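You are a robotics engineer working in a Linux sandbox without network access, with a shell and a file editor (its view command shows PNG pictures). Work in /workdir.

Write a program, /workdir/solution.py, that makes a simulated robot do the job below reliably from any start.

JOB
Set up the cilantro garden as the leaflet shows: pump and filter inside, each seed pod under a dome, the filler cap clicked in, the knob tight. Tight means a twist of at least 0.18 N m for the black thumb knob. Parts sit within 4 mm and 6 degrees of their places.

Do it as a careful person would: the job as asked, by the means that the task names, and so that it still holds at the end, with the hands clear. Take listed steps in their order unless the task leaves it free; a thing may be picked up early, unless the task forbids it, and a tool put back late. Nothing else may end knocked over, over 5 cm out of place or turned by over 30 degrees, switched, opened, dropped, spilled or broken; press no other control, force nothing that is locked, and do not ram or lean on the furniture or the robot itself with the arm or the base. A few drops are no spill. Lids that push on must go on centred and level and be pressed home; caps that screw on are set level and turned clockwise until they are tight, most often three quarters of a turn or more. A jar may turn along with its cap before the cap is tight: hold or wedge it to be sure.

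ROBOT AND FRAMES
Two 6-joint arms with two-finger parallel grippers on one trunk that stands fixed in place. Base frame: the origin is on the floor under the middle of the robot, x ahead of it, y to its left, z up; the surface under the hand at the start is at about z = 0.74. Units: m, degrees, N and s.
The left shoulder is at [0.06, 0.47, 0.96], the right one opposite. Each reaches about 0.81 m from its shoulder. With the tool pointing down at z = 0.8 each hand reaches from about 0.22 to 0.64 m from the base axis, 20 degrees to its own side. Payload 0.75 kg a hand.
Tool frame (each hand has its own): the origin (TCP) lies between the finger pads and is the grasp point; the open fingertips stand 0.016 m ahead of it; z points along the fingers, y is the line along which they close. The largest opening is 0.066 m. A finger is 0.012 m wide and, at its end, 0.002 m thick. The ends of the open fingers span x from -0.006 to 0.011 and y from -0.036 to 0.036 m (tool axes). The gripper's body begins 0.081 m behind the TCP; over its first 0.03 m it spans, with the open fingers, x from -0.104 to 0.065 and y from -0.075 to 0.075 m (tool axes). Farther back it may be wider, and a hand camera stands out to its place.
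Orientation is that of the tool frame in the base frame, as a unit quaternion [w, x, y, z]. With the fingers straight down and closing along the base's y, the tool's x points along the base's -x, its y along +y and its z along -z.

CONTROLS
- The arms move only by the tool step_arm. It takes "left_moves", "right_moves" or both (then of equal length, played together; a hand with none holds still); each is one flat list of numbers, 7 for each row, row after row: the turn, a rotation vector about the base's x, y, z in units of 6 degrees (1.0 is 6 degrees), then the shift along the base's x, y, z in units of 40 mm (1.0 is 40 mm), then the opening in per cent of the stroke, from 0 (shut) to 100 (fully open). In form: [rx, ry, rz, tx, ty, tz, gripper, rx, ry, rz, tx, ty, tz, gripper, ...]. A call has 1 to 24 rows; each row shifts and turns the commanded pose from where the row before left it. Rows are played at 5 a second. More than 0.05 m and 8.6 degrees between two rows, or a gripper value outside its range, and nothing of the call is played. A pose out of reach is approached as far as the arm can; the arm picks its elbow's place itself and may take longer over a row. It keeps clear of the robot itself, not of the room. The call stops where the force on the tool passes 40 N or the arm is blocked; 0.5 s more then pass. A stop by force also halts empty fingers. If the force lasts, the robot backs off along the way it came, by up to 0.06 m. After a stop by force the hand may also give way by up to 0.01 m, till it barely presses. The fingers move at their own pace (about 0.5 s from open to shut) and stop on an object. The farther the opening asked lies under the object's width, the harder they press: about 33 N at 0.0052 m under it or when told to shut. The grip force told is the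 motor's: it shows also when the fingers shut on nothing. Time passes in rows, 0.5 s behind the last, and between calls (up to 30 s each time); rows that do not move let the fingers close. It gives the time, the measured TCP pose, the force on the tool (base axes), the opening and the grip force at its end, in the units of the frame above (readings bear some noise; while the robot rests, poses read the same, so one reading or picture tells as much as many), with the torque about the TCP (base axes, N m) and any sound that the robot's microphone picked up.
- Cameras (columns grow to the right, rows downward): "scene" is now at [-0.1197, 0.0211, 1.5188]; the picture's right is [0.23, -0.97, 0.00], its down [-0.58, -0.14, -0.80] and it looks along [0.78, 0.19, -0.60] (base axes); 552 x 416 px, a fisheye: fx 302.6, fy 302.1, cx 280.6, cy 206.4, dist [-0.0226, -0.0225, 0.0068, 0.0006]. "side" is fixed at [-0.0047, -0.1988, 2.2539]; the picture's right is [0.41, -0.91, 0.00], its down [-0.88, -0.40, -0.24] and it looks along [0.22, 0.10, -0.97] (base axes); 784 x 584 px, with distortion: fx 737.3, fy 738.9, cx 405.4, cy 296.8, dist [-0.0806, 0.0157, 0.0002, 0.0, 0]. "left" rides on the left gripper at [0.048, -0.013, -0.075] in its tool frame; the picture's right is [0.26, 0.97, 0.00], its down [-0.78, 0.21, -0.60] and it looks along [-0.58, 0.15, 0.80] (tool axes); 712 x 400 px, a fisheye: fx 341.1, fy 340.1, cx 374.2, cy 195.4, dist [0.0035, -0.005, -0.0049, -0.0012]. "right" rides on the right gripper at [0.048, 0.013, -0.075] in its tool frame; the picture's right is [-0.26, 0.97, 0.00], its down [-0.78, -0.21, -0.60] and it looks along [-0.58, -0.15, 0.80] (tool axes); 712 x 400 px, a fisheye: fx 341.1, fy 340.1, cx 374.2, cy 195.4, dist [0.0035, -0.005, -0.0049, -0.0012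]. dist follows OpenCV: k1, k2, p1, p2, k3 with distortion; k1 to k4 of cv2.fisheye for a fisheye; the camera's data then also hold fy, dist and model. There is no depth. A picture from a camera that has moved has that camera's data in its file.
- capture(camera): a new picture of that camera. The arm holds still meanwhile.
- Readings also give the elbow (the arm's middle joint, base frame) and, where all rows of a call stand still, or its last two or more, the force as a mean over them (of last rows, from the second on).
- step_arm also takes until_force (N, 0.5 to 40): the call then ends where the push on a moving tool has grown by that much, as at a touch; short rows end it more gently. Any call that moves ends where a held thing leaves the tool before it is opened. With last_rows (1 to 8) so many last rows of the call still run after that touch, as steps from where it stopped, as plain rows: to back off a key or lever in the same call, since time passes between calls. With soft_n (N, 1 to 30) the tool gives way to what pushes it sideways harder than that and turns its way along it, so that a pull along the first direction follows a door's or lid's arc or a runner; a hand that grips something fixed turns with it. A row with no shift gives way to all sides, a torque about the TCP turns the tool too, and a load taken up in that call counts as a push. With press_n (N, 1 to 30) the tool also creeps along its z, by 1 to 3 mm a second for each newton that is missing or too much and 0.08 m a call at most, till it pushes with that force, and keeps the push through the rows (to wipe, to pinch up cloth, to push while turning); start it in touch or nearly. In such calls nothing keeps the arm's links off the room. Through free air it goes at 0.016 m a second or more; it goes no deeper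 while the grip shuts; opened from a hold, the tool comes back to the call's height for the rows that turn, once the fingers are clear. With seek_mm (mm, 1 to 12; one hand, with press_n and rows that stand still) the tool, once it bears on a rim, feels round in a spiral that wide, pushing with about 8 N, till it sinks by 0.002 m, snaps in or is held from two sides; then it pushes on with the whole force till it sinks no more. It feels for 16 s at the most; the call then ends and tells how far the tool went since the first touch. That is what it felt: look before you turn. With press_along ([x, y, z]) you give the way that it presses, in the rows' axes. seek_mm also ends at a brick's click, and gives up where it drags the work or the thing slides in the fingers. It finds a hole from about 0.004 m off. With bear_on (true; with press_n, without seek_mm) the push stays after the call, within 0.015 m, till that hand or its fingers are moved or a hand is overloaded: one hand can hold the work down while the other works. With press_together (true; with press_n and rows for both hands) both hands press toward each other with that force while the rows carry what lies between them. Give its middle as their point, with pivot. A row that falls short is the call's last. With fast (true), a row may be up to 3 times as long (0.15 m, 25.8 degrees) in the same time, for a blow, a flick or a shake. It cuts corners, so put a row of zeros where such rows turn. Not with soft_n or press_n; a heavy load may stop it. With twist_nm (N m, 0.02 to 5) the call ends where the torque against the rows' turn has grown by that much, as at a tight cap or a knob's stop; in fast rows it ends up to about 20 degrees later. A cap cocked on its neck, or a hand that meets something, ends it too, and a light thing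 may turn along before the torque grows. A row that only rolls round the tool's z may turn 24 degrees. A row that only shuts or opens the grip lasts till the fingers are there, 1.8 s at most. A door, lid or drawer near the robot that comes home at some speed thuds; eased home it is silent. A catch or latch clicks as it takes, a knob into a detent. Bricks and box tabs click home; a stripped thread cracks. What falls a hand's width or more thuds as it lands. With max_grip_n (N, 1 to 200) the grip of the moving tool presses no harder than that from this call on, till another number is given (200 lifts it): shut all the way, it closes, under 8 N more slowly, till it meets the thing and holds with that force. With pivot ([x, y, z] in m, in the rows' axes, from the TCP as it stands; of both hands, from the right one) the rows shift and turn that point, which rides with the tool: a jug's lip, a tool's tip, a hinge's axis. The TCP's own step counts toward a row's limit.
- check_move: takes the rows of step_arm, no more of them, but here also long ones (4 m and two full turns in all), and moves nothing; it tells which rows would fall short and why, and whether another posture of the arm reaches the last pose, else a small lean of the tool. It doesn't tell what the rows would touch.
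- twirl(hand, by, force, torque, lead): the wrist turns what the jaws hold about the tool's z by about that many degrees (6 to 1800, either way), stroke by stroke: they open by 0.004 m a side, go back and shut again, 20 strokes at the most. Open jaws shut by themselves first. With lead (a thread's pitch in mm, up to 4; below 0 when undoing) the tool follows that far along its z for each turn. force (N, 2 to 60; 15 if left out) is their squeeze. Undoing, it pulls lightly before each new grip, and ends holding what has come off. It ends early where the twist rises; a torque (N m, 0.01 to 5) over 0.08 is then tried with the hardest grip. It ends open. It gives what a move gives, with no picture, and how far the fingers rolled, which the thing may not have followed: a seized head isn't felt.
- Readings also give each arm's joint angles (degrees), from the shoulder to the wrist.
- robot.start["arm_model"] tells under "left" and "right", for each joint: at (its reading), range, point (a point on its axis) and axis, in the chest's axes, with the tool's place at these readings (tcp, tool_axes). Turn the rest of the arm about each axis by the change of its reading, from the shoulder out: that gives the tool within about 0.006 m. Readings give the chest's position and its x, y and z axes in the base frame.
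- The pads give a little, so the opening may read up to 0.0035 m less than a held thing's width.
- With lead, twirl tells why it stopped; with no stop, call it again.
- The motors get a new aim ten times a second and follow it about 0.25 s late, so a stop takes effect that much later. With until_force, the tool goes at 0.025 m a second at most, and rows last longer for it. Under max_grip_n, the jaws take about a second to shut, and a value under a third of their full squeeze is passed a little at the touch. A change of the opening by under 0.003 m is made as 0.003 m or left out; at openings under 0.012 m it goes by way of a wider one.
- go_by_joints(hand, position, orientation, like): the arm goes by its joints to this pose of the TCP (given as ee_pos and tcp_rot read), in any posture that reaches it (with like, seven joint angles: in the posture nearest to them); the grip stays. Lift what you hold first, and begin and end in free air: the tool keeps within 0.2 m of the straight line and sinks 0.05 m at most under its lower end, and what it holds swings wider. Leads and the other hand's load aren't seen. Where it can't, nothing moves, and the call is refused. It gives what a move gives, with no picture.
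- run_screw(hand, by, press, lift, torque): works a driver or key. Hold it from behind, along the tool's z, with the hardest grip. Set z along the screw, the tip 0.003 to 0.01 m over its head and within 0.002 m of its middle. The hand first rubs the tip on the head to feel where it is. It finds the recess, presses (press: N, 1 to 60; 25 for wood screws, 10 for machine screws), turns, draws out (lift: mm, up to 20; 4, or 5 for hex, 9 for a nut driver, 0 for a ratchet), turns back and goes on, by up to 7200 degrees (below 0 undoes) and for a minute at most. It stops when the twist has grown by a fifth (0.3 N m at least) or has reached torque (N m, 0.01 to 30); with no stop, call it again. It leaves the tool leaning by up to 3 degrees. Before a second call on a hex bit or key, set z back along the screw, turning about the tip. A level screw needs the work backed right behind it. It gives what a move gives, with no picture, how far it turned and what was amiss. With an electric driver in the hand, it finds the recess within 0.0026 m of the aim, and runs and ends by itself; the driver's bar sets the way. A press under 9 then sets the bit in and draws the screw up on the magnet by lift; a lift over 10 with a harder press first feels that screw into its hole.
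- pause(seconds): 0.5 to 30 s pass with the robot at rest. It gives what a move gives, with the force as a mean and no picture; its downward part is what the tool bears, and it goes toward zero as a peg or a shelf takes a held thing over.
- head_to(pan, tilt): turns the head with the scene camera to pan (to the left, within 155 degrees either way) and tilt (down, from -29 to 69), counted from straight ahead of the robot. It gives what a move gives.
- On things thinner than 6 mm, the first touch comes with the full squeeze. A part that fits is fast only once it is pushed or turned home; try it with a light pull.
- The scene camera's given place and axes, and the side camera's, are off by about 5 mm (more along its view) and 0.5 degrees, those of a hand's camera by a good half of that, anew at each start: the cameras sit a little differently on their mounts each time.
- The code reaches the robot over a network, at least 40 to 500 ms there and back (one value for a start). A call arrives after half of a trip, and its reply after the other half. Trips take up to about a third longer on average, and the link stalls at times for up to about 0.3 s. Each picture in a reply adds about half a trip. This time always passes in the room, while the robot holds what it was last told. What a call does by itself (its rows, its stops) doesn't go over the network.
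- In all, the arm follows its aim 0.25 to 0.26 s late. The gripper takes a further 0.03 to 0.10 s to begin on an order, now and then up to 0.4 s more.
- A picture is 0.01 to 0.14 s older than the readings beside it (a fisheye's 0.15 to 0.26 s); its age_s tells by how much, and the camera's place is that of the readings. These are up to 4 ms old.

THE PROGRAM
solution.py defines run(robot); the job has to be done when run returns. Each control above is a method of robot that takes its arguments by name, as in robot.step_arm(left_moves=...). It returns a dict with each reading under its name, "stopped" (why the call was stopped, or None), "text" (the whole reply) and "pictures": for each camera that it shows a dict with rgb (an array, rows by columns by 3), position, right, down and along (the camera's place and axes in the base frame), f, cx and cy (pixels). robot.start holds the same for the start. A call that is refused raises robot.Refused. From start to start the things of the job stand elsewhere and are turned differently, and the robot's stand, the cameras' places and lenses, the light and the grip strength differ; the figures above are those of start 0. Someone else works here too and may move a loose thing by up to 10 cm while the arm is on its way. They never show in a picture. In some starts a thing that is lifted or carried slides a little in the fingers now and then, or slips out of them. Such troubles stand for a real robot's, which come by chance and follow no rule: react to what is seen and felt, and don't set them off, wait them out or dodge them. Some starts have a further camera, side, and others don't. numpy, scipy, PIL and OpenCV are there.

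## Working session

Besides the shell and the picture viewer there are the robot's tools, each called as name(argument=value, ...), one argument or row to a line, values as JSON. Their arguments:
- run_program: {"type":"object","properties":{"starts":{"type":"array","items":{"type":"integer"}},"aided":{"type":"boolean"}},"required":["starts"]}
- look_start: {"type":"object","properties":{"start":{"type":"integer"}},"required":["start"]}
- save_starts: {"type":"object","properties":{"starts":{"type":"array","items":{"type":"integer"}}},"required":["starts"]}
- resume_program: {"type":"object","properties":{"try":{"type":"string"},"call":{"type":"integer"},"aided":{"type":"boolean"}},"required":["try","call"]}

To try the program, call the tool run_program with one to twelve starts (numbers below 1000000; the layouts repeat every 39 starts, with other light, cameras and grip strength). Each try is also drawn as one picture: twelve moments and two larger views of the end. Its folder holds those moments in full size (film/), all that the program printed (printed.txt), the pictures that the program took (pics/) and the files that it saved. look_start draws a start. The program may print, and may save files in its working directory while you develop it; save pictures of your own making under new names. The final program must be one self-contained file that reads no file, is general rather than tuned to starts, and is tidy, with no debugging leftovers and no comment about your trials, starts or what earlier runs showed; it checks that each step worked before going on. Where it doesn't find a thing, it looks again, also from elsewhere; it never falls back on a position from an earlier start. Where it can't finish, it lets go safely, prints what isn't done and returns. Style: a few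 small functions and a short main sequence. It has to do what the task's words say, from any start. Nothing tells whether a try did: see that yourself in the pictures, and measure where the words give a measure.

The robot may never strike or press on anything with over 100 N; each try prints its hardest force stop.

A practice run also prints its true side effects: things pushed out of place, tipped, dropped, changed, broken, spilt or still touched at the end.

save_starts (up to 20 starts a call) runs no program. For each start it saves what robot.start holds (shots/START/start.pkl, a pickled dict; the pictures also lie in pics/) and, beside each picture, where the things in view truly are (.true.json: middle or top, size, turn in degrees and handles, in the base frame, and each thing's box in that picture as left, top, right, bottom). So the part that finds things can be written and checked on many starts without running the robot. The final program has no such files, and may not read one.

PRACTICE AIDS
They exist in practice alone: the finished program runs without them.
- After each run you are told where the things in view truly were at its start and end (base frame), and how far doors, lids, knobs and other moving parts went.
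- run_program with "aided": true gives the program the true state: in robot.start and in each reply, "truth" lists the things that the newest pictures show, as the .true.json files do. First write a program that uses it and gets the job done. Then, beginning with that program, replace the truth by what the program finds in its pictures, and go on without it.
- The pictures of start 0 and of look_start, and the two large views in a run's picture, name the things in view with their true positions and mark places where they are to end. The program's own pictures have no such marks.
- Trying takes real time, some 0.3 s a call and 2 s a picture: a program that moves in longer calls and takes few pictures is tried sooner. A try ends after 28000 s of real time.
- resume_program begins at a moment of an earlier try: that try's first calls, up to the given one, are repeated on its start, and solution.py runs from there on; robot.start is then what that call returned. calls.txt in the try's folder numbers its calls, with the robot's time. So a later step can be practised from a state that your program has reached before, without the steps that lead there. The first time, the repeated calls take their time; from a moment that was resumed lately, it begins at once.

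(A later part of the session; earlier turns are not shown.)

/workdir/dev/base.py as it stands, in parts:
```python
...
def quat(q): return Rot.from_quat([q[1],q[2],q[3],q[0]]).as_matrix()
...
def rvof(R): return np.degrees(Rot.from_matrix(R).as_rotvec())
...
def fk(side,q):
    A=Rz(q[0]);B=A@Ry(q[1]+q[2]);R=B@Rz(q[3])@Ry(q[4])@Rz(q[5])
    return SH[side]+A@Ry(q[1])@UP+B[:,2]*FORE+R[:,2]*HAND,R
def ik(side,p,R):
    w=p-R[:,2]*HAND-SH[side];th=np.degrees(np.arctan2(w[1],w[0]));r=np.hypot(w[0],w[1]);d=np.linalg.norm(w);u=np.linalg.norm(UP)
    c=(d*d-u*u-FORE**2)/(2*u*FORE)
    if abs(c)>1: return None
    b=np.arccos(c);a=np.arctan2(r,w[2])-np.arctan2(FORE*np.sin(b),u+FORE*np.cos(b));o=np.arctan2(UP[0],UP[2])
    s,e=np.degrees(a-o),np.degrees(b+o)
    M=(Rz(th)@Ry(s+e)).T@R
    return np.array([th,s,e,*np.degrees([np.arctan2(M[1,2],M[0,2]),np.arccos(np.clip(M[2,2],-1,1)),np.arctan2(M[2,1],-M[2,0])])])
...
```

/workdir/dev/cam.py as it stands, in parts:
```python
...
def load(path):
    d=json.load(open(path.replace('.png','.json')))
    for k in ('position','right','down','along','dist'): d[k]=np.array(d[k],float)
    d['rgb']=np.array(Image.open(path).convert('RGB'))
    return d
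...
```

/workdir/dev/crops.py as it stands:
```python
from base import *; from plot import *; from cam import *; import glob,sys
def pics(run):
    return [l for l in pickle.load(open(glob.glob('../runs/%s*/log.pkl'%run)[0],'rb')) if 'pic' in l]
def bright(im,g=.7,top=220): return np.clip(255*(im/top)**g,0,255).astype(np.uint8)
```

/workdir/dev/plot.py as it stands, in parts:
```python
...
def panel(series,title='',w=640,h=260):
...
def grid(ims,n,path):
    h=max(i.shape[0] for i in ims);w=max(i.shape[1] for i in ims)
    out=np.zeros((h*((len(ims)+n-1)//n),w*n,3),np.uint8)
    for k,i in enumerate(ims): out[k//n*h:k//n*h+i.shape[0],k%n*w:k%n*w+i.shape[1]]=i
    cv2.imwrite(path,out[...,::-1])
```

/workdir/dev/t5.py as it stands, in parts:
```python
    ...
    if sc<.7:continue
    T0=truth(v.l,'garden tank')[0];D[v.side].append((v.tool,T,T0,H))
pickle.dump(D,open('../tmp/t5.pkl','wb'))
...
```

```bash
cd /workdir/dev; cat t4.py t5.py; . ~/.env; cat > /tmp/a.py <<'E'
import sys; sys.path.insert(0,'/workdir/dev')
from dims import *
L=pics('006')
print([(i,l['side'][0],l['tag'],[t['centre'][:2] for t in l['truth'] if t['name']=='garden tank']) for i,l in enumerate(L)])
ims=[]
for i in [0,1,3,4,6,7,12,13,14,16,19,20,22,23,24,26,29,30]:
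    im=bright(L[i]['pic']['rgb'][::-1,::-1]);im=im[130:400,190:500];im=cv2.resize(im,None,fx=.85,fy=.85,interpolation=cv2.INTER_AREA);cv2.putText(im,str(i),(5,15),0,.5,(255,0,0));ims.append(im)
grid(ims,6,'/workdir/tmp/m.png')
E
python /tmp/a.py
```

```text
from t1 import *
def make(L=304,W=120,H=68,wall=5.6,ledge=6,lz=62,sx=38,sy=23,scy=43,hx=27,hy=15,hcy=44,sz=80,cx0=-39,cx1=38,cy=-14,cw=42,cz=21,px0=-36,px1=10,fx0=13,fx1=34.5,iw=35.6,scx=0):
    return Shape(box(0,0,0,H,L,W),box(0,0,lz,H,L-2*wall,W-2*wall,False),box(0,0,10,lz,L-2*wall-2*ledge,W-2*wall,False),box(scx,scy,10,sz,sx,sy),box(scx,hcy,12,sz,hx,hy,False),
      box((cx0+cx1)/2,cy,10,cz,cx1-cx0,cw),box((px0+px1)/2,cy,10,cz,px1-px0,iw,False),box((fx0+fx1)/2,cy,10,cz,fx1-fx0,iw,False),step=4)
import inspect
d0={k:p.default for k,p in inspect.signature(make).parameters.items()}
Ts=pickle.load(open('../tmp/t3.pkl','rb'));items=[[v,T] for v,T in zip(V,Ts)]
sh=make(**d0)
for it in items:
    v,T=it;it[1]=max([fit(v,sh,pose([0,0,0])@T@pose([dx,0,0]),[.01]*3+[3]*3,reaches=(4,3,2,2))for dx in(0,-.003,.003)],key=lambda r:r[1])[0]
d=dimfit(make,d0,items[:32],[.01]*3+[3]*3,fixed=('L',),reaches=(3,3,2,2,1.5,1.5))
pickle.dump([T for v,T in items],open('../tmp/t4.pkl','wb'))
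for v,T in items:
    T0=truth(v.l,'garden tank')[0];true=T0@inv(T)@v.tool
    q=ik(v.side,v.tool[:3,3],v.tool[:3,:3]);q2=ik(v.side,true[:3,3],true[:3,:3])
    print(v.side[0],q.round(0),(q2-q).round(2),((true-v.tool)[:3,3]*1e3).round(1),turn_of(true@inv(v.tool)).round(1))
from t1 import *
from scipy.optimize import least_squares
TANK=Shape(box(0,0,3,68,304,119.6),box(0,0,62,68,293,108.8,False),box(0,0,13,62,281,108.8,False),box(0,43,13,80,38,23),box(0,44.1,15,80,27,14.7,False),
      box(0,-15,13,24,76,42),box(-12,-15,13,24,45,35,False),box(24,-15,13,24,21,35,False),step=4)
Ts=pickle.load(open('../tmp/t4.pkl','rb'));D={'left':[],'right':[]}
for v,T in zip(V[:32],Ts):
    T,sc,H=fit(v,TANK,T@pose([0,0,-.003]),[.01]*3+[3]*3,reaches=(3,2,2,1.5,1.5))
    if sc<.7:continue
    T0=truth(v.l,'garden tank')[0];D[v.side].append((v.tool,T,T0,H))
pickle.dump(D,open('../tmp/t5.pkl','wb'))
def P(p,R): T=np.eye(4);T[:3,:3]=R;T[:3,3]=p;return T
def grav(side,q):
    def U(q):
        A=Rz(q[0]);p,R=fk(side,q);e=A@Ry(q[1])@UP;w=p-R[:,2]*HAND-SH[side]
        return .8*e[2]/2+.8*(e[2]+w[2])/2+.7*(w+R[:,2]*.08)[2]
    return np.array([-(U(q+d*.01)-U(q))/np.radians(.01)*9.8 for d in np.eye(6)])
for side in D:
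  for name,use in(('offs',[1,0,0,0]),('offs+sag',[1,1,0,0]),('offs+tool',[1,0,1,0]),('offs+base',[1,0,0,1]),('all',[1,1,1,1]),('tool+base',[0,0,1,1])):
    def res(x,raw=False):
        r=[]
        for tool,T,T0,H in D[side]:
            q=ik(side,tool[:3,3],tool[:3,:3]);g=grav(side,q)
            true=pose(x[18:21]*1e-3*use[3])@P(*fk(side,q+x[:6]*use[0]+g*x[6:12]*use[1]))@twist(x[12:18]*[1e-3,1e-3,1e-3,1,1,1]*use[2])
            S=true@inv(tool)@T;k=int(T0[0,3]>.44);e=np.r_[(S-T0)[:3,3]*1e3,turn_of(S@inv(T0))];e[5]-=x[21+k];r.append(e)
        if raw:return np.array(r)
        return np.r_[(np.array(r)/[.5,.5,.5,.15,.15,.15]).ravel(),x[:6]/2,x[6:12]/1,x[12:15]/3,x[15:18]/2,x[18:21]/3,x[21:]/.3]
    s=least_squares(res,np.zeros(23),diff_step=None,x_scale=1);print(side,name,res(s.x,True).std(0).round(2),s.x.round(2))
[(0, 'r', 'basket', [[0.57, 0.008]]), (1, 'r', 'basket', [[0.57, 0.008]]), (2, 'r', 'basket', [[0.57, 0.008]]), (3, 'r', 'pod', [[0.57, 0.008]]), (4, 'r', 'pod', [[0.57, 0.008]]), (5, 'r', 'pod', [[0.57, 0.008]]), (6, 'r', 'dome', [[0.57, 0.008]]), (7, 'r', 'dome', [[0.57, 0.008]]), (8, 'r', 'dome', [[0.57, 0.008]]), (9, 'r', 'deck', [[0.57, 0.008]]), (10, 'r', 'deck', [[0.57, 0.008]]), (11, 'r', 'deck', [[0.57, 0.008]]), (12, 'l', 'pump', [[0.57, 0.008]]), (13, 'l', 'pump', [[0.57, 0.008]]), (14, 'l', 'pump', [[0.57, 0.008]]), (15, 'l', 'pump', [[0.57, 0.008]]), (16, 'l', 'block', [[0.57, 0.008]]), (17, 'l', 'block', [[0.57, 0.008]]), (18, 'l', 'block', [[0.57, 0.008]]), (19, 'l', 'knob', [[0.57, 0.008]]), (20, 'l', 'knob', [[0.57, 0.008]]), (21, 'l', 'knob', [[0.57, 0.008]]), (22, 'l', 'gauge', [[0.57, 0.008]]), (23, 'l', 'gauge', [[0.57, 0.008]]), (24, 'l', 'gauge', [[0.57, 0.008]]), (25, 'l', 'gauge', [[0.57, 0.008]]), (26, 'l', 'filter', [[0.57, 0.008]]),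 (27, 'l', 'filter', [[0.57, 0.008]]), (28, 'l', 'filter', [[0.57, 0.008]]), (29, 'l', 'cap', [[0.57, 0.008]]), (30, 'l', 'cap', [[0.667, 0.011]]), (31, 'l', 'cap', [[0.667, 0.011]]), (32, 'l', 'post', [[0.667, 0.011]]), (33, 'l', 'post', [[0.667, 0.011]]), (34, 'l', 'post', [[0.667, 0.011]]), (35, 'l', 'lamp', [[0.667, 0.011]]), (36, 'l', 'lamp', [[0.667, 0.011]]), (37, 'l', 'lamp', [[0.667, 0.011]]), (38, 'l', 'tank', [[0.667, 0.011]]), (39, 'l', 'grip', [[0.667, 0.011]]), (40, 'l', 'grip', [[0.667, 0.011]]), (41, 'l', 'grip', [[0.667, 0.011]]), (42, 'l', 'grip', [[0.667, 0.011]]), (43, 'l', 'grip', [[0.667, 0.011]]), (44, 'l', 'grip', [[0.667, 0.011]])]
```

View /workdir/tmp/m.png

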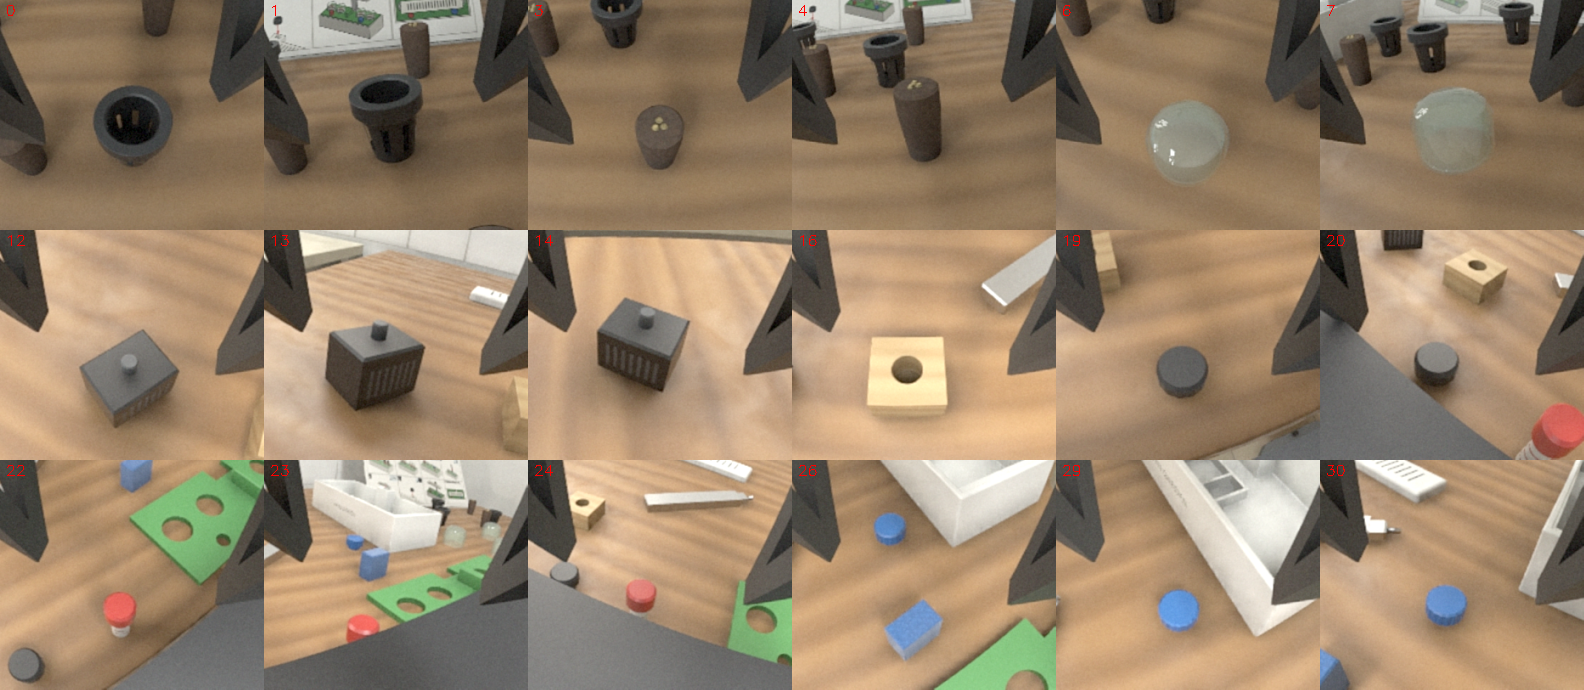

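```bash
cd /workdir/dev; . ~/.env; cat > /tmp/a.py <<'E'
import sys; sys.path.insert(0,'/workdir/dev')
from base import *; from plot import *; import glob
def J(side,q):
    p,R=fk(side,q);o=[]
    for d in np.eye(6):
        p2,R2=fk(side,q+d*1e-3);o.append(np.r_[(p2-p)/np.radians(1e-3),rvof(R2@R.T)/1e-3])
    return np.array(o).T
S=[[] for _ in range(6)]
for f in ['008_start9','008_start11','007_start9','006_start0']:
  L=[l for l in pickle.load(open(f'../runs/{f}/log.pkl','rb')) if 'cp' in l and l['side']=='left']
  E=[];TT=[]
  for l in L:
    r=l['r']
    if r['stopped']:break
    p=np.array(r['left_ee_pos']);R=quat(r['left_tcp_rot']);q=ik('left',p,R);qc=ik('left',l['cp'],l['cR'])
    if qc is None: continue
    F=np.array(r.get('left_mean force') or r['left_force']);tau=-J('left',q).T@np.r_[F,r['left_torque']]
    E.append(qc-q);TT.append(tau)
  E=np.array(E);TT=np.array(TT)
  for j in range(6):
    S[j].append((E[:,j]-np.median(E[:,j]-TT[:,j]/[5,2,3,.5,.5,.25][j]),TT[:,j],0))
  if '008' in f: print([ (np.polyfit(E[3:,j],TT[3:,j],1)[0].round(2),np.std(TT[3:,j]-np.polyval(np.polyfit(E[3:,j],TT[3:,j],1),E[3:,j])).round(2)) for j in range(6)])
grid([panel(S[j],f'joint {j} torque vs cmd-meas',500,300) for j in range(6)],3,'../tmp/m.png')
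print(r['text'])
E
python /tmp/a.py
```

```text
[(np.float64(1.31), np.float64(0.19)), (np.float64(1.6), np.float64(1.08)), (np.float64(1.79), np.float64(1.53)), (np.float64(0.9), np.float64(0.14)), (np.float64(0.58), np.float64(0.89)), (np.float64(0.39), np.float64(0.11))]
[(np.float64(1.36), np.float64(0.17)), (np.float64(1.77), np.float64(1.37)), (np.float64(2.23), np.float64(0.71)), (np.float64(0.62), np.float64(0.13)), (np.float64(1.09), np.float64(0.57)), (np.float64(0.45), np.float64(0.11))]
clock: 228.7
left_ee_pos: [0.4011, 0.2019, 0.9939]
left_tcp_rot: [-0.01, 0.342, 0.94, -0.009]
left_force: [2.7, -2.0, -0.7]
left_mean force: [2.14, -1.55, -0.14]
left_torque: [-0.03, -0.03, -0.01]
left_finger_gap: 0.0
left_grip_force: 25.4
left_joint angles: [37.6, 15.9, 0.0, 81.5, 1.3, 83.5, -2.6]
left_elbow: [0.171, 0.3851, 1.232]
right_ee_pos: [0.297, -0.4013, 0.9576]
right_tcp_rot: [0.002, -0.09, 0.996, 0.004]
right_force: [0.5, 0.4, -1.0]
right_mean force: [-0.03, 0.26, 0.11]
right_torque: [0.02, -0.03, 0.02]
right_finger_gap: 0.066
right_grip_force: 0.1
right_joint angles: [15.9, -17.7, 0.0, 128.5, 0.4, 68.9, 5.4]
right_elbow: [0.0271, -0.4789, 1.2642]
left joints allow a turn about the tool's z of: [170.0, -170.0]
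chest position: [0.0001, -0.0002, 0.9599]
chest axes: [[1.0, 0.0, 0.0], [0.0, 1.0, 0.0], [0.0, 0.0, 1.0]]
head pan, tilt: [13.6, 36.9]
```

View /workdir/tmp/m.png

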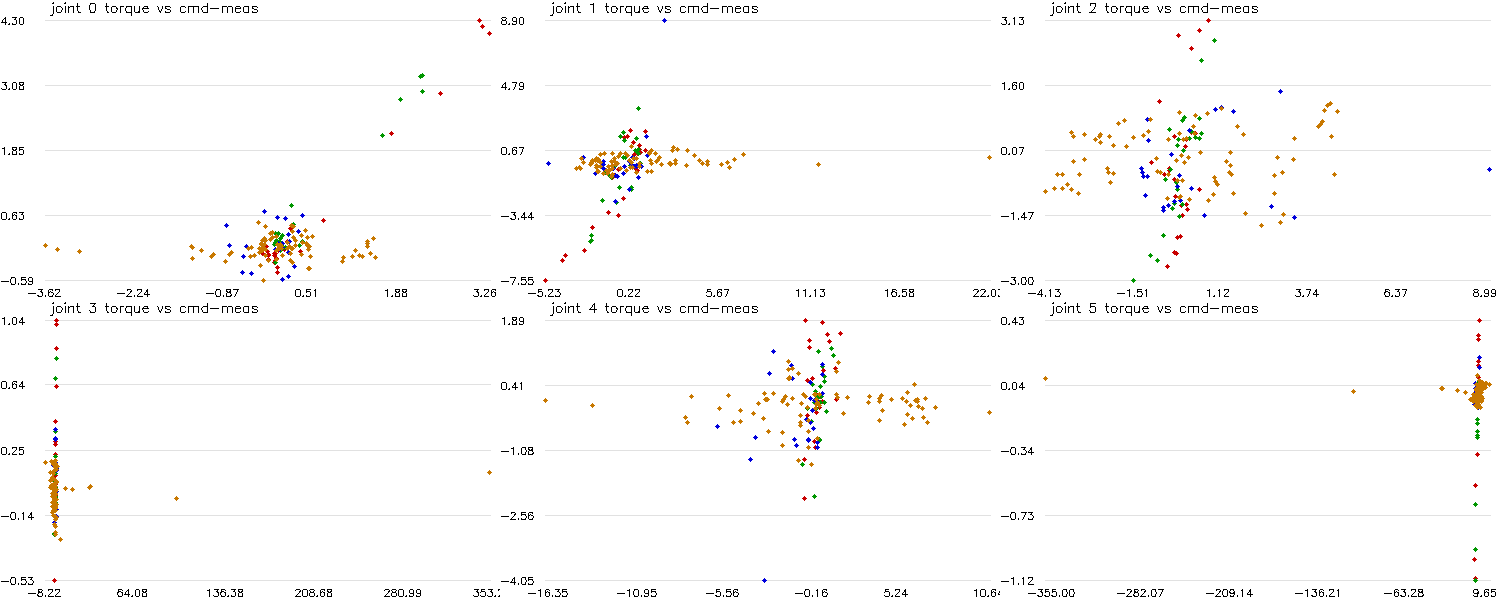

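```bash
mkdir -p /workdir/dev/src; cd /workdir/dev/src; cat > 1_geometry.py <<'E'
"""Sets up the cilantro garden. Lengths are in m (shapes in mm), angles in degrees, poses are 4 x 4."""
import itertools

import cv2
import numpy as np
from numpy.linalg import inv, norm

TABLE = 0.74


# ---------------------------------------------------------------- geometry

def pose(at=(0, 0, 0), turn=(0, 0, 0)):
    T = np.eye(4)
    T[:3, :3], T[:3, 3] = cv2.Rodrigues(np.radians(np.array(turn, float)))[0], at
    return T


def spin(axis, angles):
    """Turns about one axis, for one angle or an array of them."""
    a, (i, j) = np.radians(angles), ((1, 2), (2, 0), (0, 1))[axis]
    T = np.tile(np.eye(4), np.shape(a) + (1, 1))
    T[..., i, i] = T[..., j, j] = np.cos(a)
    T[..., j, i], T[..., i, j] = np.sin(a), -np.sin(a)
    return T


def twist(x):
    return pose(x[:3], x[3:])


def untwist(T):
    axis = np.array([T[2, 1] - T[1, 2], T[0, 2] - T[2, 0], T[1, 0] - T[0, 1]])
    return np.r_[T[:3, 3], unit(axis) * np.degrees(np.arctan2(norm(axis), np.trace(T[:3, :3]) - 1))]


def apply(T, points):
    return np.asarray(points) @ T[:3, :3].T + T[:3, 3]


def unit(v):
    return v / (norm(v, axis=-1, keepdims=True) + 1e-15)


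def raised(T, height):
    return pose((0, 0, height)) @ T


def heading(T):
    return np.degrees(np.arctan2(T[..., 1, 0], T[..., 0, 0]))


def lean(T):
    return np.degrees(np.arccos(np.clip(T[..., 2, 2], -1, 1)))


def grid(*axes):
    return np.stack(np.meshgrid(*axes, indexing="ij"), -1).reshape(-1, len(axes))


def box(x, y, z0, z1, length, width, solid=True):
    return False, solid, x, y, z0, z1, length / 2, width / 2


def cone(x, y, z0, z1, bottom, top=None, solid=True):
    return True, solid, x, y, z0, z1, bottom / 2, (top or bottom) / 2


E
cat > 4_arm.py <<'E'
# ---------------------------------------------------------------- arms

SIGN = {"left": 1, "right": -1}
UPPER_ARM, FOREARM, WRIST = np.array([0.0595, 0, 0.3]), 0.3, 0.2
LOWEST = np.array([-130, -95, 14, -110, 12, -168])
HIGHEST = np.array([130, 66, 165, 110, 120, 168])
FRICTION = np.array([0.13, 0.45, 0.13, 0.15, 0.15, 0.4])
DOUBT = np.array([1.3] * 6 + [0.0012] * 3 + [0.3] * 3 + [0.002] * 3)
OPEN = 0.066


def shoulder(side):
    return np.array([0.06, 0.47 * SIGN[side], 0.96])


def forward(side, q):
    waist = spin(2, q[..., 0])
    forearm = waist @ spin(1, q[..., 1] + q[..., 2])
    T = forearm @ spin(2, q[..., 3]) @ spin(1, q[..., 4]) @ spin(2, q[..., 5])
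    elbow = shoulder(side) + (waist @ spin(1, q[..., 1]))[..., :3, :3] @ UPPER_ARM
    T[..., :3, 3] = elbow + forearm[..., :3, 2] * FOREARM + T[..., :3, 2] * WRIST
    return T


def backward(side, T):
    x, y, z = np.moveaxis(T[..., :3, 3] - T[..., :3, 2] * WRIST - shoulder(side), -1, 0)
    upper, offset = norm(UPPER_ARM), np.arctan2(UPPER_ARM[0], UPPER_ARM[2])
    bend = np.arccos(np.clip((x * x + y * y + z * z - upper ** 2 - FOREARM ** 2) / (2 * upper * FOREARM), -1, 1))
    slope = np.arctan2(np.hypot(x, y), z) - np.arctan2(FOREARM * np.sin(bend), upper + FOREARM * np.cos(bend))
    q = np.degrees([np.arctan2(y, x), slope - offset, bend + offset])
    W = spin(1, -q[1] - q[2]) @ spin(2, -q[0]) @ T
    wrist = np.degrees([np.arctan2(W[..., 1, 2], W[..., 0, 2]), np.radians(lean(W)),
                        np.arctan2(W[..., 2, 1], -W[..., 2, 0])])
    return np.moveaxis(np.concatenate([q, wrist]), 0, -1)


def down(at, yaw=0, pitch=0):
    """The tool pointing down at a place, its fingers swung out by pitch toward the direction yaw."""
    return pose(at) @ spin(2, yaw) @ spin(1, 180 - np.asarray(pitch))


class Arm:
    """One arm, with the errors of its readings: six joint offsets, a tool offset and a base offset."""

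    def __init__(self, robot, side):
        self.robot, self.side = robot, side
        self.errors, self.lead = np.zeros(15), np.zeros(6)
        self.opening = 100.0
        self.note(robot.start)

    def note(self, reply):
        w, *axis = reply[self.side + "_tcp_rot"]
        turn = unit(np.array(axis)) * 2 * np.degrees(np.arctan2(norm(axis), w))
        self.q = backward(self.side, pose(reply[self.side + "_ee_pos"], turn))
        self.gap, self.reply = reply[self.side + "_finger_gap"], reply
        self.force = np.array(reply.get(self.side + "_mean force") or reply[self.side + "_force"])
        return reply

    def hand(self, q=None, errors=None):
        """Where the tool truly is at these joint readings."""
        q, e = self.q if q is None else q, self.errors if errors is None else errors
        return pose(e[12:]) @ forward(self.side, q + e[:6]) @ twist(e[6:12])

    def joints(self, T):
        e = self.errors
        return backward(self.side, pose(-e[12:]) @ T @ inv(twist(e[6:12]))) - e[:6]

    def play(self, path, **options):
        """Plays joint places as rows. A joint's aim leads it by its friction, so that it arrives."""
        last, aim, rows = self.q, forward(self.side, self.q + self.lead), []
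        for q in path:
            moved = np.abs(q - last) > 0.02
            self.lead, last = np.where(moved, np.sign(q - last) * FRICTION, self.lead), np.where(moved, q, last)
            new = forward(self.side, last + self.lead)
            rows.append([*untwist(new @ inv(aim))[3:] / 6, *(new - aim)[:3, 3] / 0.04, self.opening])
            aim = new
        return self.send(rows, **options)

    def send(self, rows, **options):
        for k in range(0, len(rows), 24):
            moves = {self.side + "_moves": [float(x) for x in np.ravel(rows[k:k + 24])]}
            if self.note(self.robot.step_arm(**moves, **options))["stopped"]:
                break
        return self.reply["stopped"]

    def follow(self, way, pace=0.04, **options):
        """Plays the joint places way(0) to way(1) in rows of at most pace, easing off at the end."""
        q = np.array([way(t) for t in np.linspace(0, 1, 41)])
        T = forward(self.side, q)
        steps = [max(norm((b - a)[:3, 3]) / pace, norm(untwist(inv(a) @ b)[3:]) / 7) for a, b in zip(T, T[1:])]
        length = np.r_[0, np.cumsum(steps)]
        count = int(length[-1]) + 1
        marks = length[-1] * np.arange(1, count + 1) / count
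        if length[-1] * pace > 0.02:
            marks = np.r_[marks[:-1], length[-1] - 0.2 * length[-1] / count, length[-1]]
        return self.play([way(t) for t in np.interp(marks, length, np.linspace(0, 1, 41))], **options)

    def line(self, T, pace=0.025, **options):
        start = self.hand()
        x = untwist(inv(start) @ T)
        return self.follow(lambda t: self.joints(start @ twist(x * t)), pace, **options)

    def swing(self, T):
        """Goes to a pose by the joints, no lower than the lower end."""
        start, end = self.q, self.joints(T)
        z0, z1 = self.hand()[2, 3], T[2, 3]

        def way(t):
            U = self.hand(start + (end - start) * t)
            return self.joints(raised(U, max(0, z0 + (z1 - z0) * t - U[2, 3])))
        return self.follow(way)

    def settle(self, T, within=0.0004, tries=5):
        for _ in range(tries):
            now = self.hand()
            miss = (T - now)[:3, 3] * [1, 1, 0.3]
            if norm(miss) < within and norm(untwist(inv(now) @ T)[3:]) < within * 1200:
                break
            self.play([self.joints(T)])


E
cat > /workdir/dev/harness.py <<'E'


# ---- development harness
import contextlib, pickle, traceback, time
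np.set_printoptions(precision=4, suppress=True, linewidth=170)
LOG = []
def run(robot):
    f = open('log.txt', 'w', buffering=1); t0 = time.time(); c0 = time.process_time()
    with contextlib.redirect_stdout(f):
        try: main(robot)
        except Exception: print(traceback.format_exc())
        print('real time %.0f cpu %.0f' % (time.time() - t0, time.process_time() - c0))
    f.close(); pickle.dump(LOG, open('log.pkl', 'wb'))
E
cat > /tmp/main.py <<'E'
def snap(a,tag):
    a.note(a.robot.pause(seconds=.5));r=a.note(a.robot.capture(camera=a.side))
    LOG.append(dict(side=a.side,pic=r['pictures'][a.side],q=a.q,gap=a.gap,tag=tag,truth=r.get('truth')))
def main(robot):
    A={s:Arm(robot,s) for s in SIGN}
    for s in A: LOG.append(dict(side=s,pic=robot.start['pictures'][s],q=A[s].q,gap=.066,tag='start',truth=robot.start.get('truth')))
    park=lambda a:a.swing(down((.24,.46*SIGN[a.side],1.0)))
    for a in A.values(): park(a)
    print(robot.head_to(pan=0,tilt=55)['text'][-200:])
    r=robot.capture(camera='scene');LOG.append(dict(side='scene',pic=r['pictures']['scene'],truth=r.get('truth'),tag='scene'))
    for s,a in A.items():
        g=SIGN[s]
        for (x,y,z),dyaw,pitch in [((.27,.40,.97),0,-15),((.42,.40,.97),0,-10),((.42,.22,.97),0,0),((.25,.22,.97),10,-15),((.33,.05,.95),55,0),((.40,.10,.92),-10,25),((.40,.10,.95),-55,0)]:
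            p=np.array([x,y*g,z]);d=p-shoulder(s);T=down(p,np.degrees(np.arctan2(d[1],d[0]))+dyaw*g,pitch)
            print(s,a.joints(T).round(0),a.swing(T),a.reply['clock'],((a.hand()-T)[:3,3]*1e3).round(1));snap(a,'survey')
            if z==.92 or dyaw==55:
              for dp in ([.002,-.001,-.02],[-.0015,.001,0]):
                T=pose(dp)@T
                for k in range(4):
                    a.play([a.joints(T)]);print('    ',((a.hand()-T)[:3,3]*1e3).round(1),(a.q-a.joints(T)).round(2))
              T=raised(T,-.012);a.line(T,.004);print('   down',((a.hand()-T)[:3,3]*1e3).round(1),(a.q-a.joints(T)).round(2))
        park(a)
    r=robot.capture(camera='scene');LOG.append(dict(side='scene',pic=r['pictures']['scene'],truth=r.get('truth'),tag='scene'))
E
cd /workdir; cat dev/src/1_geometry.py dev/src/4_arm.py /tmp/main.py dev/harness.py > solution.py; . ~/.env; python - <<'E'
import solution as S, numpy as np
for s in S.SIGN:
  g=S.SIGN[s]
  for (x,y,z),dyaw,pitch in [((.24,.46,1),0,0),((.27,.40,.97),0,-15),((.42,.40,.97),0,-10),((.42,.22,.97),0,0),((.25,.22,.97),10,-15),((.33,.05,.95),55,0),((.40,.10,.92),-10,25),((.40,.10,.95),-55,0)]:
    p=np.array([x,y*g,z]);d=p-S.shoulder(s);T=S.down(p,np.degrees(np.arctan2(d[1],d[0]))+dyaw*g,pitch);q=S.backward(s,T);print(q.round(0),abs(S.forward(s,q)-T).max()<1e-9)
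E
```

```text
[ -3. -34. 132.   0.  82.  -0.] True
[-18. -13. 123.  -0.  85.  -0.] True
[-11.  10.  95.  -0.  85.  -0.] True
[-35.  17.  85.  -0.  79.   0.] True
[-51.   4. 104.  -2.  87.  -8.] True
[-57.  30.  68.   0.  82. -55.] True
[-45.  18.  97.  -8.  41.  17.] True
[-47.  31.  66.  -0.  83.  55.] True
[  3. -34. 132.  -0.  82.   0.] True
[ 18. -13. 123.   0.  85.   0.] True
[11. 10. 95.  0. 85.  0.] True
[35. 17. 85.  0. 79. -0.] True
[ 51.   4. 104.   2.  87.   8.] True
[57. 30. 68. -0. 82. 55.] True
[ 45.  18.  97.   8.  41. -17.] True
[ 47.  31.  66.   0.  83. -55.] True
```

run_program(
  starts=[2,4,5,6,7,8],
  aided=true,
)

```text
start 2: the program ran to its end; ended at 9 s after 7 calls; force stops 0; side effects: none; picture: runs/009_start2/film.png
truly, at the start (base frame, m): garden tank middle [0.59, 0.084, 0.78], turned 97.0 degrees; water pump middle [0.406, 0.168, 0.762], turned 151.0 degrees; blue filter middle [0.294, 0.364, 0.759], turned 95.0 degrees; green deck middle [0.301, 0.114, 0.755], turned -88.0 degrees; net basket middle [0.483, -0.367, 0.762], turned -166.0 degrees; cilantro seed pod middle [0.534, -0.442, 0.764], turned -130.0 degrees; clear dome middle [0.627, -0.169, 0.759], turned 68.0 degrees; net basket middle [0.556, -0.364, 0.762], turned 65.0 degrees; cilantro seed pod middle [0.658, -0.245, 0.764], turned 80.0 degrees; clear dome middle [0.524, -0.238, 0.759], turned 145.0 degrees; net basket middle [0.331, -0.108, 0.762], turned -127.0 degrees; cilantro seed pod middle [0.248, -0.126, 0.764], turned -78.0 degrees; clear dome middle [0.337, -0.334, 0.759], turned 48.0 degrees; net basket middle [0.447, -0.135, 0.762], turned 56.0 degrees; cilantro seed pod middle [0.552, -0.164, 0.764], turned 17.0 degrees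; clear dome middle [0.408, 0.039, 0.759], turned -8.0 degrees
truly, at the end (base frame, m): garden tank middle [0.59, 0.084, 0.78], turned 97.0 degrees; water pump middle [0.406, 0.168, 0.762], turned 151.0 degrees; blue filter middle [0.294, 0.364, 0.759], turned 95.0 degrees; green deck middle [0.301, 0.114, 0.755], turned -88.0 degrees; net basket middle [0.483, -0.367, 0.762], turned -166.0 degrees; cilantro seed pod middle [0.534, -0.442, 0.764], turned -130.0 degrees; clear dome middle [0.627, -0.169, 0.759], turned 68.0 degrees; net basket middle [0.556, -0.364, 0.762], turned 65.0 degrees; cilantro seed pod middle [0.658, -0.245, 0.764], turned 80.0 degrees; clear dome middle [0.524, -0.238, 0.759], turned 145.0 degrees; net basket middle [0.331, -0.108, 0.762], turned -127.0 degrees; cilantro seed pod middle [0.248, -0.126, 0.764], turned -78.0 degrees; clear dome middle [0.337, -0.334, 0.759], turned 48.0 degrees; net basket middle [0.447, -0.135, 0.762], turned 56.0 degrees; cilantro seed pod middle [0.552, -0.164, 0.764], turned 17.0 degrees; clear dome middle [0.408, 0.039, 0.759], turned -8.0 degrees

start 4: the program ran to its end; ended at 12 s after 7 calls; force stops 0; side effects: none; picture: runs/009_start4/film.png
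truly, at the start (base frame, m): garden tank middle [0.468, 0.085, 0.78], turned -95.0 degrees; water pump middle [0.357, 0.365, 0.762], turned 67.0 degrees; blue filter middle [0.339, 0.506, 0.759], turned 59.0 degrees; green deck middle [0.307, 0.08, 0.755], turned -90.0 degrees; net basket middle [0.621, 0.056, 0.762], turned 148.0 degrees; cilantro seed pod middle [0.595, -0.183, 0.764], turned -114.0 degrees; clear dome middle [0.259, -0.268, 0.759], turned -160.0 degrees; net basket middle [0.441, -0.228, 0.762], turned 47.0 degrees; cilantro seed pod middle [0.37, -0.109, 0.764], turned -126.0 degrees; clear dome middle [0.464, -0.444, 0.759], turned -49.0 degrees; net basket middle [0.393, -0.304, 0.762], turned 156.0 degrees; cilantro seed pod middle [0.62, -0.381, 0.764], turned 158.0 degrees; clear dome middle [0.595, -0.087, 0.759], turned -42.0 degrees; net basket middle [0.472, -0.152, 0.762], turned -63.0 degrees; cilantro seed pod middle [0.451, -0.353, 0.764], turned 6.0 degrees; clear dome middle [0.284, -0.156, 0.759], turned -20.0 degrees
truly, at the end (base frame, m): garden tank middle [0.468, 0.085, 0.78], turned -95.0 degrees; water pump middle [0.357, 0.365, 0.762], turned 67.0 degrees; blue filter middle [0.339, 0.506, 0.759], turned 59.0 degrees; green deck middle [0.307, 0.08, 0.755], turned -90.0 degrees; net basket middle [0.621, 0.056, 0.762], turned 148.0 degrees; cilantro seed pod middle [0.595, -0.183, 0.764], turned -114.0 degrees; clear dome middle [0.259, -0.268, 0.759], turned -160.0 degrees; net basket middle [0.441, -0.228, 0.762], turned 47.0 degrees; cilantro seed pod middle [0.37, -0.109, 0.764], turned -126.0 degrees; clear dome middle [0.464, -0.444, 0.759], turned -49.0 degrees; net basket middle [0.393, -0.304, 0.762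], turned 156.0 degrees; cilantro seed pod middle [0.62, -0.381, 0.764], turned 158.0 degrees; clear dome middle [0.595, -0.087, 0.759], turned -42.0 degrees; net basket middle [0.472, -0.152, 0.762], turned -63.0 degrees; cilantro seed pod middle [0.451, -0.353, 0.764], turned 6.0 degrees; clear dome middle [0.284, -0.156, 0.759], turned -20.0 degrees

start 5: the program ran to its end; ended at 10 s after 7 calls; force stops 0; side effects: none; picture: runs/009_start5/film.png
truly, at the start (base frame, m): garden tank middle [0.584, 0.098, 0.78], turned -142.0 degrees; water pump middle [0.64, 0.347, 0.762], turned 179.0 degrees; blue filter middle [0.369, 0.315, 0.759], turned 12.0 degrees; green deck middle [0.33, 0.055, 0.755], turned -83.0 degrees; net basket middle [0.379, -0.206, 0.762], turned -128.0 degrees; cilantro seed pod middle [0.431, -0.108, 0.764], turned -177.0 degrees; clear dome middle [0.586, -0.207, 0.759], turned -127.0 degrees; net basket middle [0.327, -0.37, 0.762], turned -59.0 degrees; cilantro seed pod middle [0.362, -0.131, 0.764], turned -37.0 degrees; clear dome middle [0.242, -0.28, 0.759], turned -17.0 degrees; net basket middle [0.426, -0.28, 0.762], turned -145.0 degrees; cilantro seed pod middle [0.594, -0.079, 0.764], turned -92.0 degrees; clear dome middle [0.598, -0.364, 0.759], turned 139.0 degrees; net basket middle [0.505, -0.268, 0.762], turned -20.0 degrees; cilantro seed pod middle [0.503, -0.172, 0.764], turned 136.0 degrees; clear dome middle [0.267, -0.146, 0.759], turned 158.0 degrees
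truly, at the end (base frame, m): garden tank middle [0.584, 0.098, 0.78], turned -142.0 degrees; water pump middle [0.64, 0.347, 0.762], turned 179.0 degrees; blue filter middle [0.369, 0.315, 0.759], turned 12.0 degrees; green deck middle [0.33, 0.055, 0.755], turned -83.0 degrees; net basket middle [0.379, -0.206, 0.762], turned -128.0 degrees; cilantro seed pod middle [0.431, -0.108, 0.764], turned -177.0 degrees; clear dome middle [0.586, -0.207, 0.759], turned -127.0 degrees; net basket middle [0.327, -0.37, 0.762], turned -59.0 degrees; cilantro seed pod middle [0.362, -0.131, 0.764], turned -37.0 degrees; clear dome middle [0.242, -0.28, 0.759], turned -17.0 degrees; net basket middle [0.426, -0.28, 0.762], turned -145.0 degrees; cilantro seed pod middle [0.594, -0.079, 0.764], turned -92.0 degrees; clear dome middle [0.598, -0.364, 0.759], turned 139.0 degrees; net basket middle [0.505, -0.268, 0.762], turned -20.0 degrees; cilantro seed pod middle [0.503, -0.172, 0.764], turned 136.0 degrees; clear dome middle [0.267, -0.146, 0.759], turned 158.0 degrees

start 6: the program ran to its end; ended at 12 s after 7 calls; force stops 0; side effects: none; picture: runs/009_start6/film.png
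truly, at the start (base frame, m): garden tank middle [0.613, 0.088, 0.78], turned 87.0 degrees; water pump middle [0.321, 0.383, 0.762], turned 113.0 degrees; blue filter middle [0.493, 0.187, 0.759], turned -118.0 degrees; green deck middle [0.344, 0.164, 0.755], turned -91.0 degrees; net basket middle [0.586, -0.18, 0.762], turned -86.0 degrees; cilantro seed pod middle [0.294, -0.358, 0.764], turned 51.0 degrees; clear dome middle [0.387, -0.038, 0.759], turned 17.0 degrees; net basket middle [0.62, -0.12, 0.762], turned -176.0 degrees; cilantro seed pod middle [0.345, -0.297, 0.764], turned 44.0 degrees; clear dome middle [0.459, -0.223, 0.759], turned 138.0 degrees; net basket middle [0.476, -0.464, 0.762], turned -174.0 degrees; cilantro seed pod middle [0.548, -0.266, 0.764], turned 85.0 degrees; clear dome middle [0.658, -0.201, 0.759], turned -174.0 degrees; net basket middle [0.541, -0.384, 0.762], turned -30.0 degrees; cilantro seed pod middle [0.36, -0.195, 0.764], turned -148.0 degrees; clear dome middle [0.386, -0.12, 0.759], turned -70.0 degrees
truly, at the end (base frame, m): garden tank middle [0.613, 0.088, 0.78], turned 87.0 degrees; water pump middle [0.321, 0.383, 0.762], turned 113.0 degrees; blue filter middle [0.493, 0.187, 0.759], turned -118.0 degrees; green deck middle [0.344, 0.164, 0.755], turned -91.0 degrees; net basket middle [0.586, -0.18, 0.762], turned -86.0 degrees; cilantro seed pod middle [0.294, -0.358, 0.764], turned 51.0 degrees; clear dome middle [0.387, -0.038, 0.759], turned 17.0 degrees; net basket middle [0.62, -0.12, 0.762], turned -176.0 degrees; cilantro seed pod middle [0.345, -0.297, 0.764], turned 44.0 degrees; clear dome middle [0.459, -0.223, 0.759], turned 138.0 degrees; net basket middle [0.476, -0.464, 0.762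], turned -174.0 degrees; cilantro seed pod middle [0.548, -0.266, 0.764], turned 85.0 degrees; clear dome middle [0.658, -0.201, 0.759], turned -174.0 degrees; net basket middle [0.541, -0.384, 0.762], turned -30.0 degrees; cilantro seed pod middle [0.36, -0.195, 0.764], turned -148.0 degrees; clear dome middle [0.386, -0.12, 0.759], turned -70.0 degrees

start 7: the program ran to its end; ended at 10 s after 7 calls; force stops 0; side effects: none; picture: runs/009_start7/film.png
truly, at the start (base frame, m): garden tank middle [0.451, -0.106, 0.78], turned -93.0 degrees; water pump middle [0.268, 0.146, 0.762], turned -20.0 degrees; blue filter middle [0.254, 0.286, 0.759], turned -171.0 degrees; green deck middle [0.276, -0.125, 0.755], turned -94.0 degrees; net basket middle [0.379, -0.302, 0.762], turned -98.0 degrees; cilantro seed pod middle [0.488, -0.422, 0.764], turned 23.0 degrees; clear dome middle [0.636, -0.195, 0.759], turned -125.0 degrees; net basket middle [0.37, -0.514, 0.762], turned -108.0 degrees; cilantro seed pod middle [0.32, -0.36, 0.764], turned -157.0 degrees; clear dome middle [0.24, -0.444, 0.759], turned 107.0 degrees; net basket middle [0.598, -0.3, 0.762], turned -19.0 degrees; cilantro seed pod middle [0.621, -0.448, 0.764], turned -164.0 degrees; clear dome middle [0.559, -0.452, 0.759], turned -105.0 degrees; net basket middle [0.514, -0.627, 0.762], turned 97.0 degrees; cilantro seed pod middle [0.582, -0.557, 0.764], turned -34.0 degrees; clear dome middle [0.388, -0.39, 0.759], turned -57.0 degrees
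truly, at the end (base frame, m): garden tank middle [0.451, -0.106, 0.78], turned -93.0 degrees; water pump middle [0.268, 0.146, 0.762], turned -20.0 degrees; blue filter middle [0.254, 0.286, 0.759], turned -171.0 degrees; green deck middle [0.276, -0.125, 0.755], turned -94.0 degrees; net basket middle [0.379, -0.302, 0.762], turned -98.0 degrees; cilantro seed pod middle [0.488, -0.422, 0.764], turned 23.0 degrees; clear dome middle [0.636, -0.195, 0.759], turned -125.0 degrees; net basket middle [0.37, -0.514, 0.762], turned -108.0 degrees; cilantro seed pod middle [0.32, -0.36, 0.764], turned -157.0 degrees; clear dome middle [0.24, -0.444, 0.759], turned 107.0 degrees; net basket middle [0.598, -0.3, 0.762], turned -19.0 degrees; cilantro seed pod middle [0.621, -0.448, 0.764], turned -164.0 degrees; clear dome middle [0.559, -0.452, 0.759], turned -105.0 degrees; net basket middle [0.514, -0.627, 0.762], turned 97.0 degrees; cilantro seed pod middle [0.582, -0.557, 0.764], turned -34.0 degrees; clear dome middle [0.388, -0.39, 0.759], turned -57.0 degrees

start 8: the program ran to its end; ended at 11 s after 7 calls; force stops 0; side effects: none; picture: runs/009_start8/film.png
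truly, at the start (base frame, m): garden tank middle [0.45, 0.036, 0.78], turned -92.0 degrees; water pump middle [0.324, 0.259, 0.762], turned -94.0 degrees; blue filter middle [0.524, 0.471, 0.759], turned -43.0 degrees; green deck middle [0.3, 0.023, 0.755], turned -88.0 degrees; net basket middle [0.554, -0.217, 0.762], turned 62.0 degrees; cilantro seed pod middle [0.624, 0.131, 0.764], turned 65.0 degrees; clear dome middle [0.455, -0.228, 0.759], turned -26.0 degrees; net basket middle [0.581, 0.024, 0.762], turned -76.0 degrees; cilantro seed pod middle [0.511, -0.346, 0.764], turned -161.0 degrees; clear dome middle [0.356, -0.252, 0.759], turned -73.0 degrees; net basket middle [0.575, -0.321, 0.762], turned 167.0 degrees; cilantro seed pod middle [0.551, -0.396, 0.764], turned -12.0 degrees; clear dome middle [0.63, -0.135, 0.759], turned 38.0 degrees; net basket middle [0.538, -0.452, 0.762], turned 15.0 degrees; cilantro seed pod middle [0.345, -0.329, 0.764], turned -112.0 degrees; clear dome middle [0.277, -0.304, 0.759], turned 145.0 degrees
truly, at the end (base frame, m): garden tank middle [0.45, 0.036, 0.78], turned -92.0 degrees; water pump middle [0.324, 0.259, 0.762], turned -94.0 degrees; blue filter middle [0.524, 0.471, 0.759], turned -43.0 degrees; green deck middle [0.3, 0.023, 0.755], turned -88.0 degrees; net basket middle [0.554, -0.217, 0.762], turned 62.0 degrees; cilantro seed pod middle [0.624, 0.131, 0.764], turned 65.0 degrees; clear dome middle [0.455, -0.228, 0.759], turned -26.0 degrees; net basket middle [0.581, 0.024, 0.762], turned -76.0 degrees; cilantro seed pod middle [0.511, -0.346, 0.764], turned -161.0 degrees; clear dome middle [0.356, -0.252, 0.759], turned -73.0 degrees; net basket middle [0.575, -0.321, 0.762], turned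 167.0 degrees; cilantro seed pod middle [0.551, -0.396, 0.764], turned -12.0 degrees; clear dome middle [0.63, -0.135, 0.759], turned 38.0 degrees; net basket middle [0.538, -0.452, 0.762], turned 15.0 degrees; cilantro seed pod middle [0.345, -0.329, 0.764], turned -112.0 degrees; clear dome middle [0.277, -0.304, 0.759], turned 145.0 degrees
```

```bash
cd /workdir; ls runs; cat runs/009_start4/log.txt | cut -c1-120; tail -qn1 runs/009*/log.txt
```

```text
002_start1
003_start0
004_start0
005_start0
006_start0
007_start9
008_start11
008_start9
009_start2
009_start4
009_start5
009_start6
009_start7
009_start8
.0, 130.3, 1.2, 83.3, 2.5]
right_elbow: [-0.059, -0.4759, 1.2419]
chest position: [-0.0001, 0.0001, 0.9602]
chest axes: [[1.0, 0.0, 0.0], [0.0, 1.0, 0.0], [0.0, 0.0, 1.0]]
head pan, tilt: [-0.1, 54.9]
left [-18. -13. 123.  -0.  85.  -0.] None 10.0 [-3.4  2.8 -3.8]
Traceback (most recent call last):
  File "solution.py", line 222, in run
    try: main(robot)
         ~~~~^^^^^^^
  File "solution.py", line 204, in main
    print(s,a.joints(T).round(0),a.swing(T),a.reply['clock'],((a.hand()-T)[:3,3]*1e3).round(1));snap(a,'survey')
                                                                                                ~~~~^^^^^^^^^^^^
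  File "solution.py", line 191, in snap
    a.note(a.robot.pause(seconds=.5));r=a.note(a.robot.capture(camera=a.side))
                                        ~~~~~~^^^^^^^^^^^^^^^^^^^^^^^^^^^^^^^^
  File "solution.py", line 120, in note
    w, *axis = reply[self.side + "_tcp_rot"]
               ~~~~~^^^^^^^^^^^^^^^^^^^^^^^^
KeyError: 'left_tcp_rot'

real time 17 cpu 0
real time 14 cpu 0
real time 17 cpu 0
real time 16 cpu 0
real time 14 cpu 0
real time 16 cpu 0
real time 14 cpu 0
```

```bash
cd /workdir; sed -i 's/r=a.note(a.robot.capture(camera=a.side))/r=a.robot.capture(camera=a.side)/' /tmp/main.py; cat dev/src/1_geometry.py dev/src/4_arm.py /tmp/main.py dev/harness.py > solution.py; rm -rf runs/009*
```

```text
(no output)
```

run_program(
  starts=[4],
  aided=true,
)

```text
start 4: the program ran to its end; ended at 110 s after 85 calls; force stops 0; side effects: none; picture: runs/010_start4/film.png
truly, at the start (base frame, m): garden tank middle [0.468, 0.085, 0.78], turned -95.0 degrees; water pump middle [0.357, 0.365, 0.762], turned 67.0 degrees; blue filter middle [0.339, 0.506, 0.759], turned 59.0 degrees; green deck middle [0.307, 0.08, 0.755], turned -90.0 degrees; net basket middle [0.621, 0.056, 0.762], turned 148.0 degrees; cilantro seed pod middle [0.595, -0.183, 0.764], turned -114.0 degrees; clear dome middle [0.259, -0.268, 0.759], turned -160.0 degrees; net basket middle [0.441, -0.228, 0.762], turned 47.0 degrees; cilantro seed pod middle [0.37, -0.109, 0.764], turned -126.0 degrees; clear dome middle [0.464, -0.444, 0.759], turned -49.0 degrees; net basket middle [0.393, -0.304, 0.762], turned 156.0 degrees; cilantro seed pod middle [0.62, -0.381, 0.764], turned 158.0 degrees; clear dome middle [0.595, -0.087, 0.759], turned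 -42.0 degrees; net basket middle [0.472, -0.152, 0.762], turned -63.0 degrees; cilantro seed pod middle [0.451, -0.353, 0.764], turned 6.0 degrees; clear dome middle [0.284, -0.156, 0.759], turned -20.0 degrees
truly, at the end (base frame, m): garden tank middle [0.468, 0.085, 0.78], turned -95.0 degrees; water pump middle [0.357, 0.365, 0.762], turned 67.0 degrees; blue filter middle [0.339, 0.506, 0.759], turned 59.0 degrees; green deck middle [0.307, 0.08, 0.755], turned -90.0 degrees; net basket middle [0.621, 0.056, 0.762], turned 148.0 degrees; cilantro seed pod middle [0.595, -0.183, 0.764], turned -114.0 degrees; clear dome middle [0.259, -0.268, 0.759], turned -160.0 degrees; net basket middle [0.441, -0.228, 0.762], turned 47.0 degrees; cilantro seed pod middle [0.37, -0.109, 0.764], turned -126.0 degrees; clear dome middle [0.464, -0.444, 0.759], turned -49.0 degrees; net basket middle [0.393, -0.304, 0.762], turned 156.0 degrees; cilantro seed pod middle [0.62, -0.381, 0.764], turned 158.0 degrees; clear dome middle [0.595, -0.087, 0.759], turned -42.0 degrees; net basket middle [0.472, -0.152, 0.762], turned -63.0 degrees; cilantro seed pod middle [0.451, -0.353, 0.764], turned 6.0 degrees; clear dome middle [0.284, -0.156, 0.759], turned -20.0 degrees
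```

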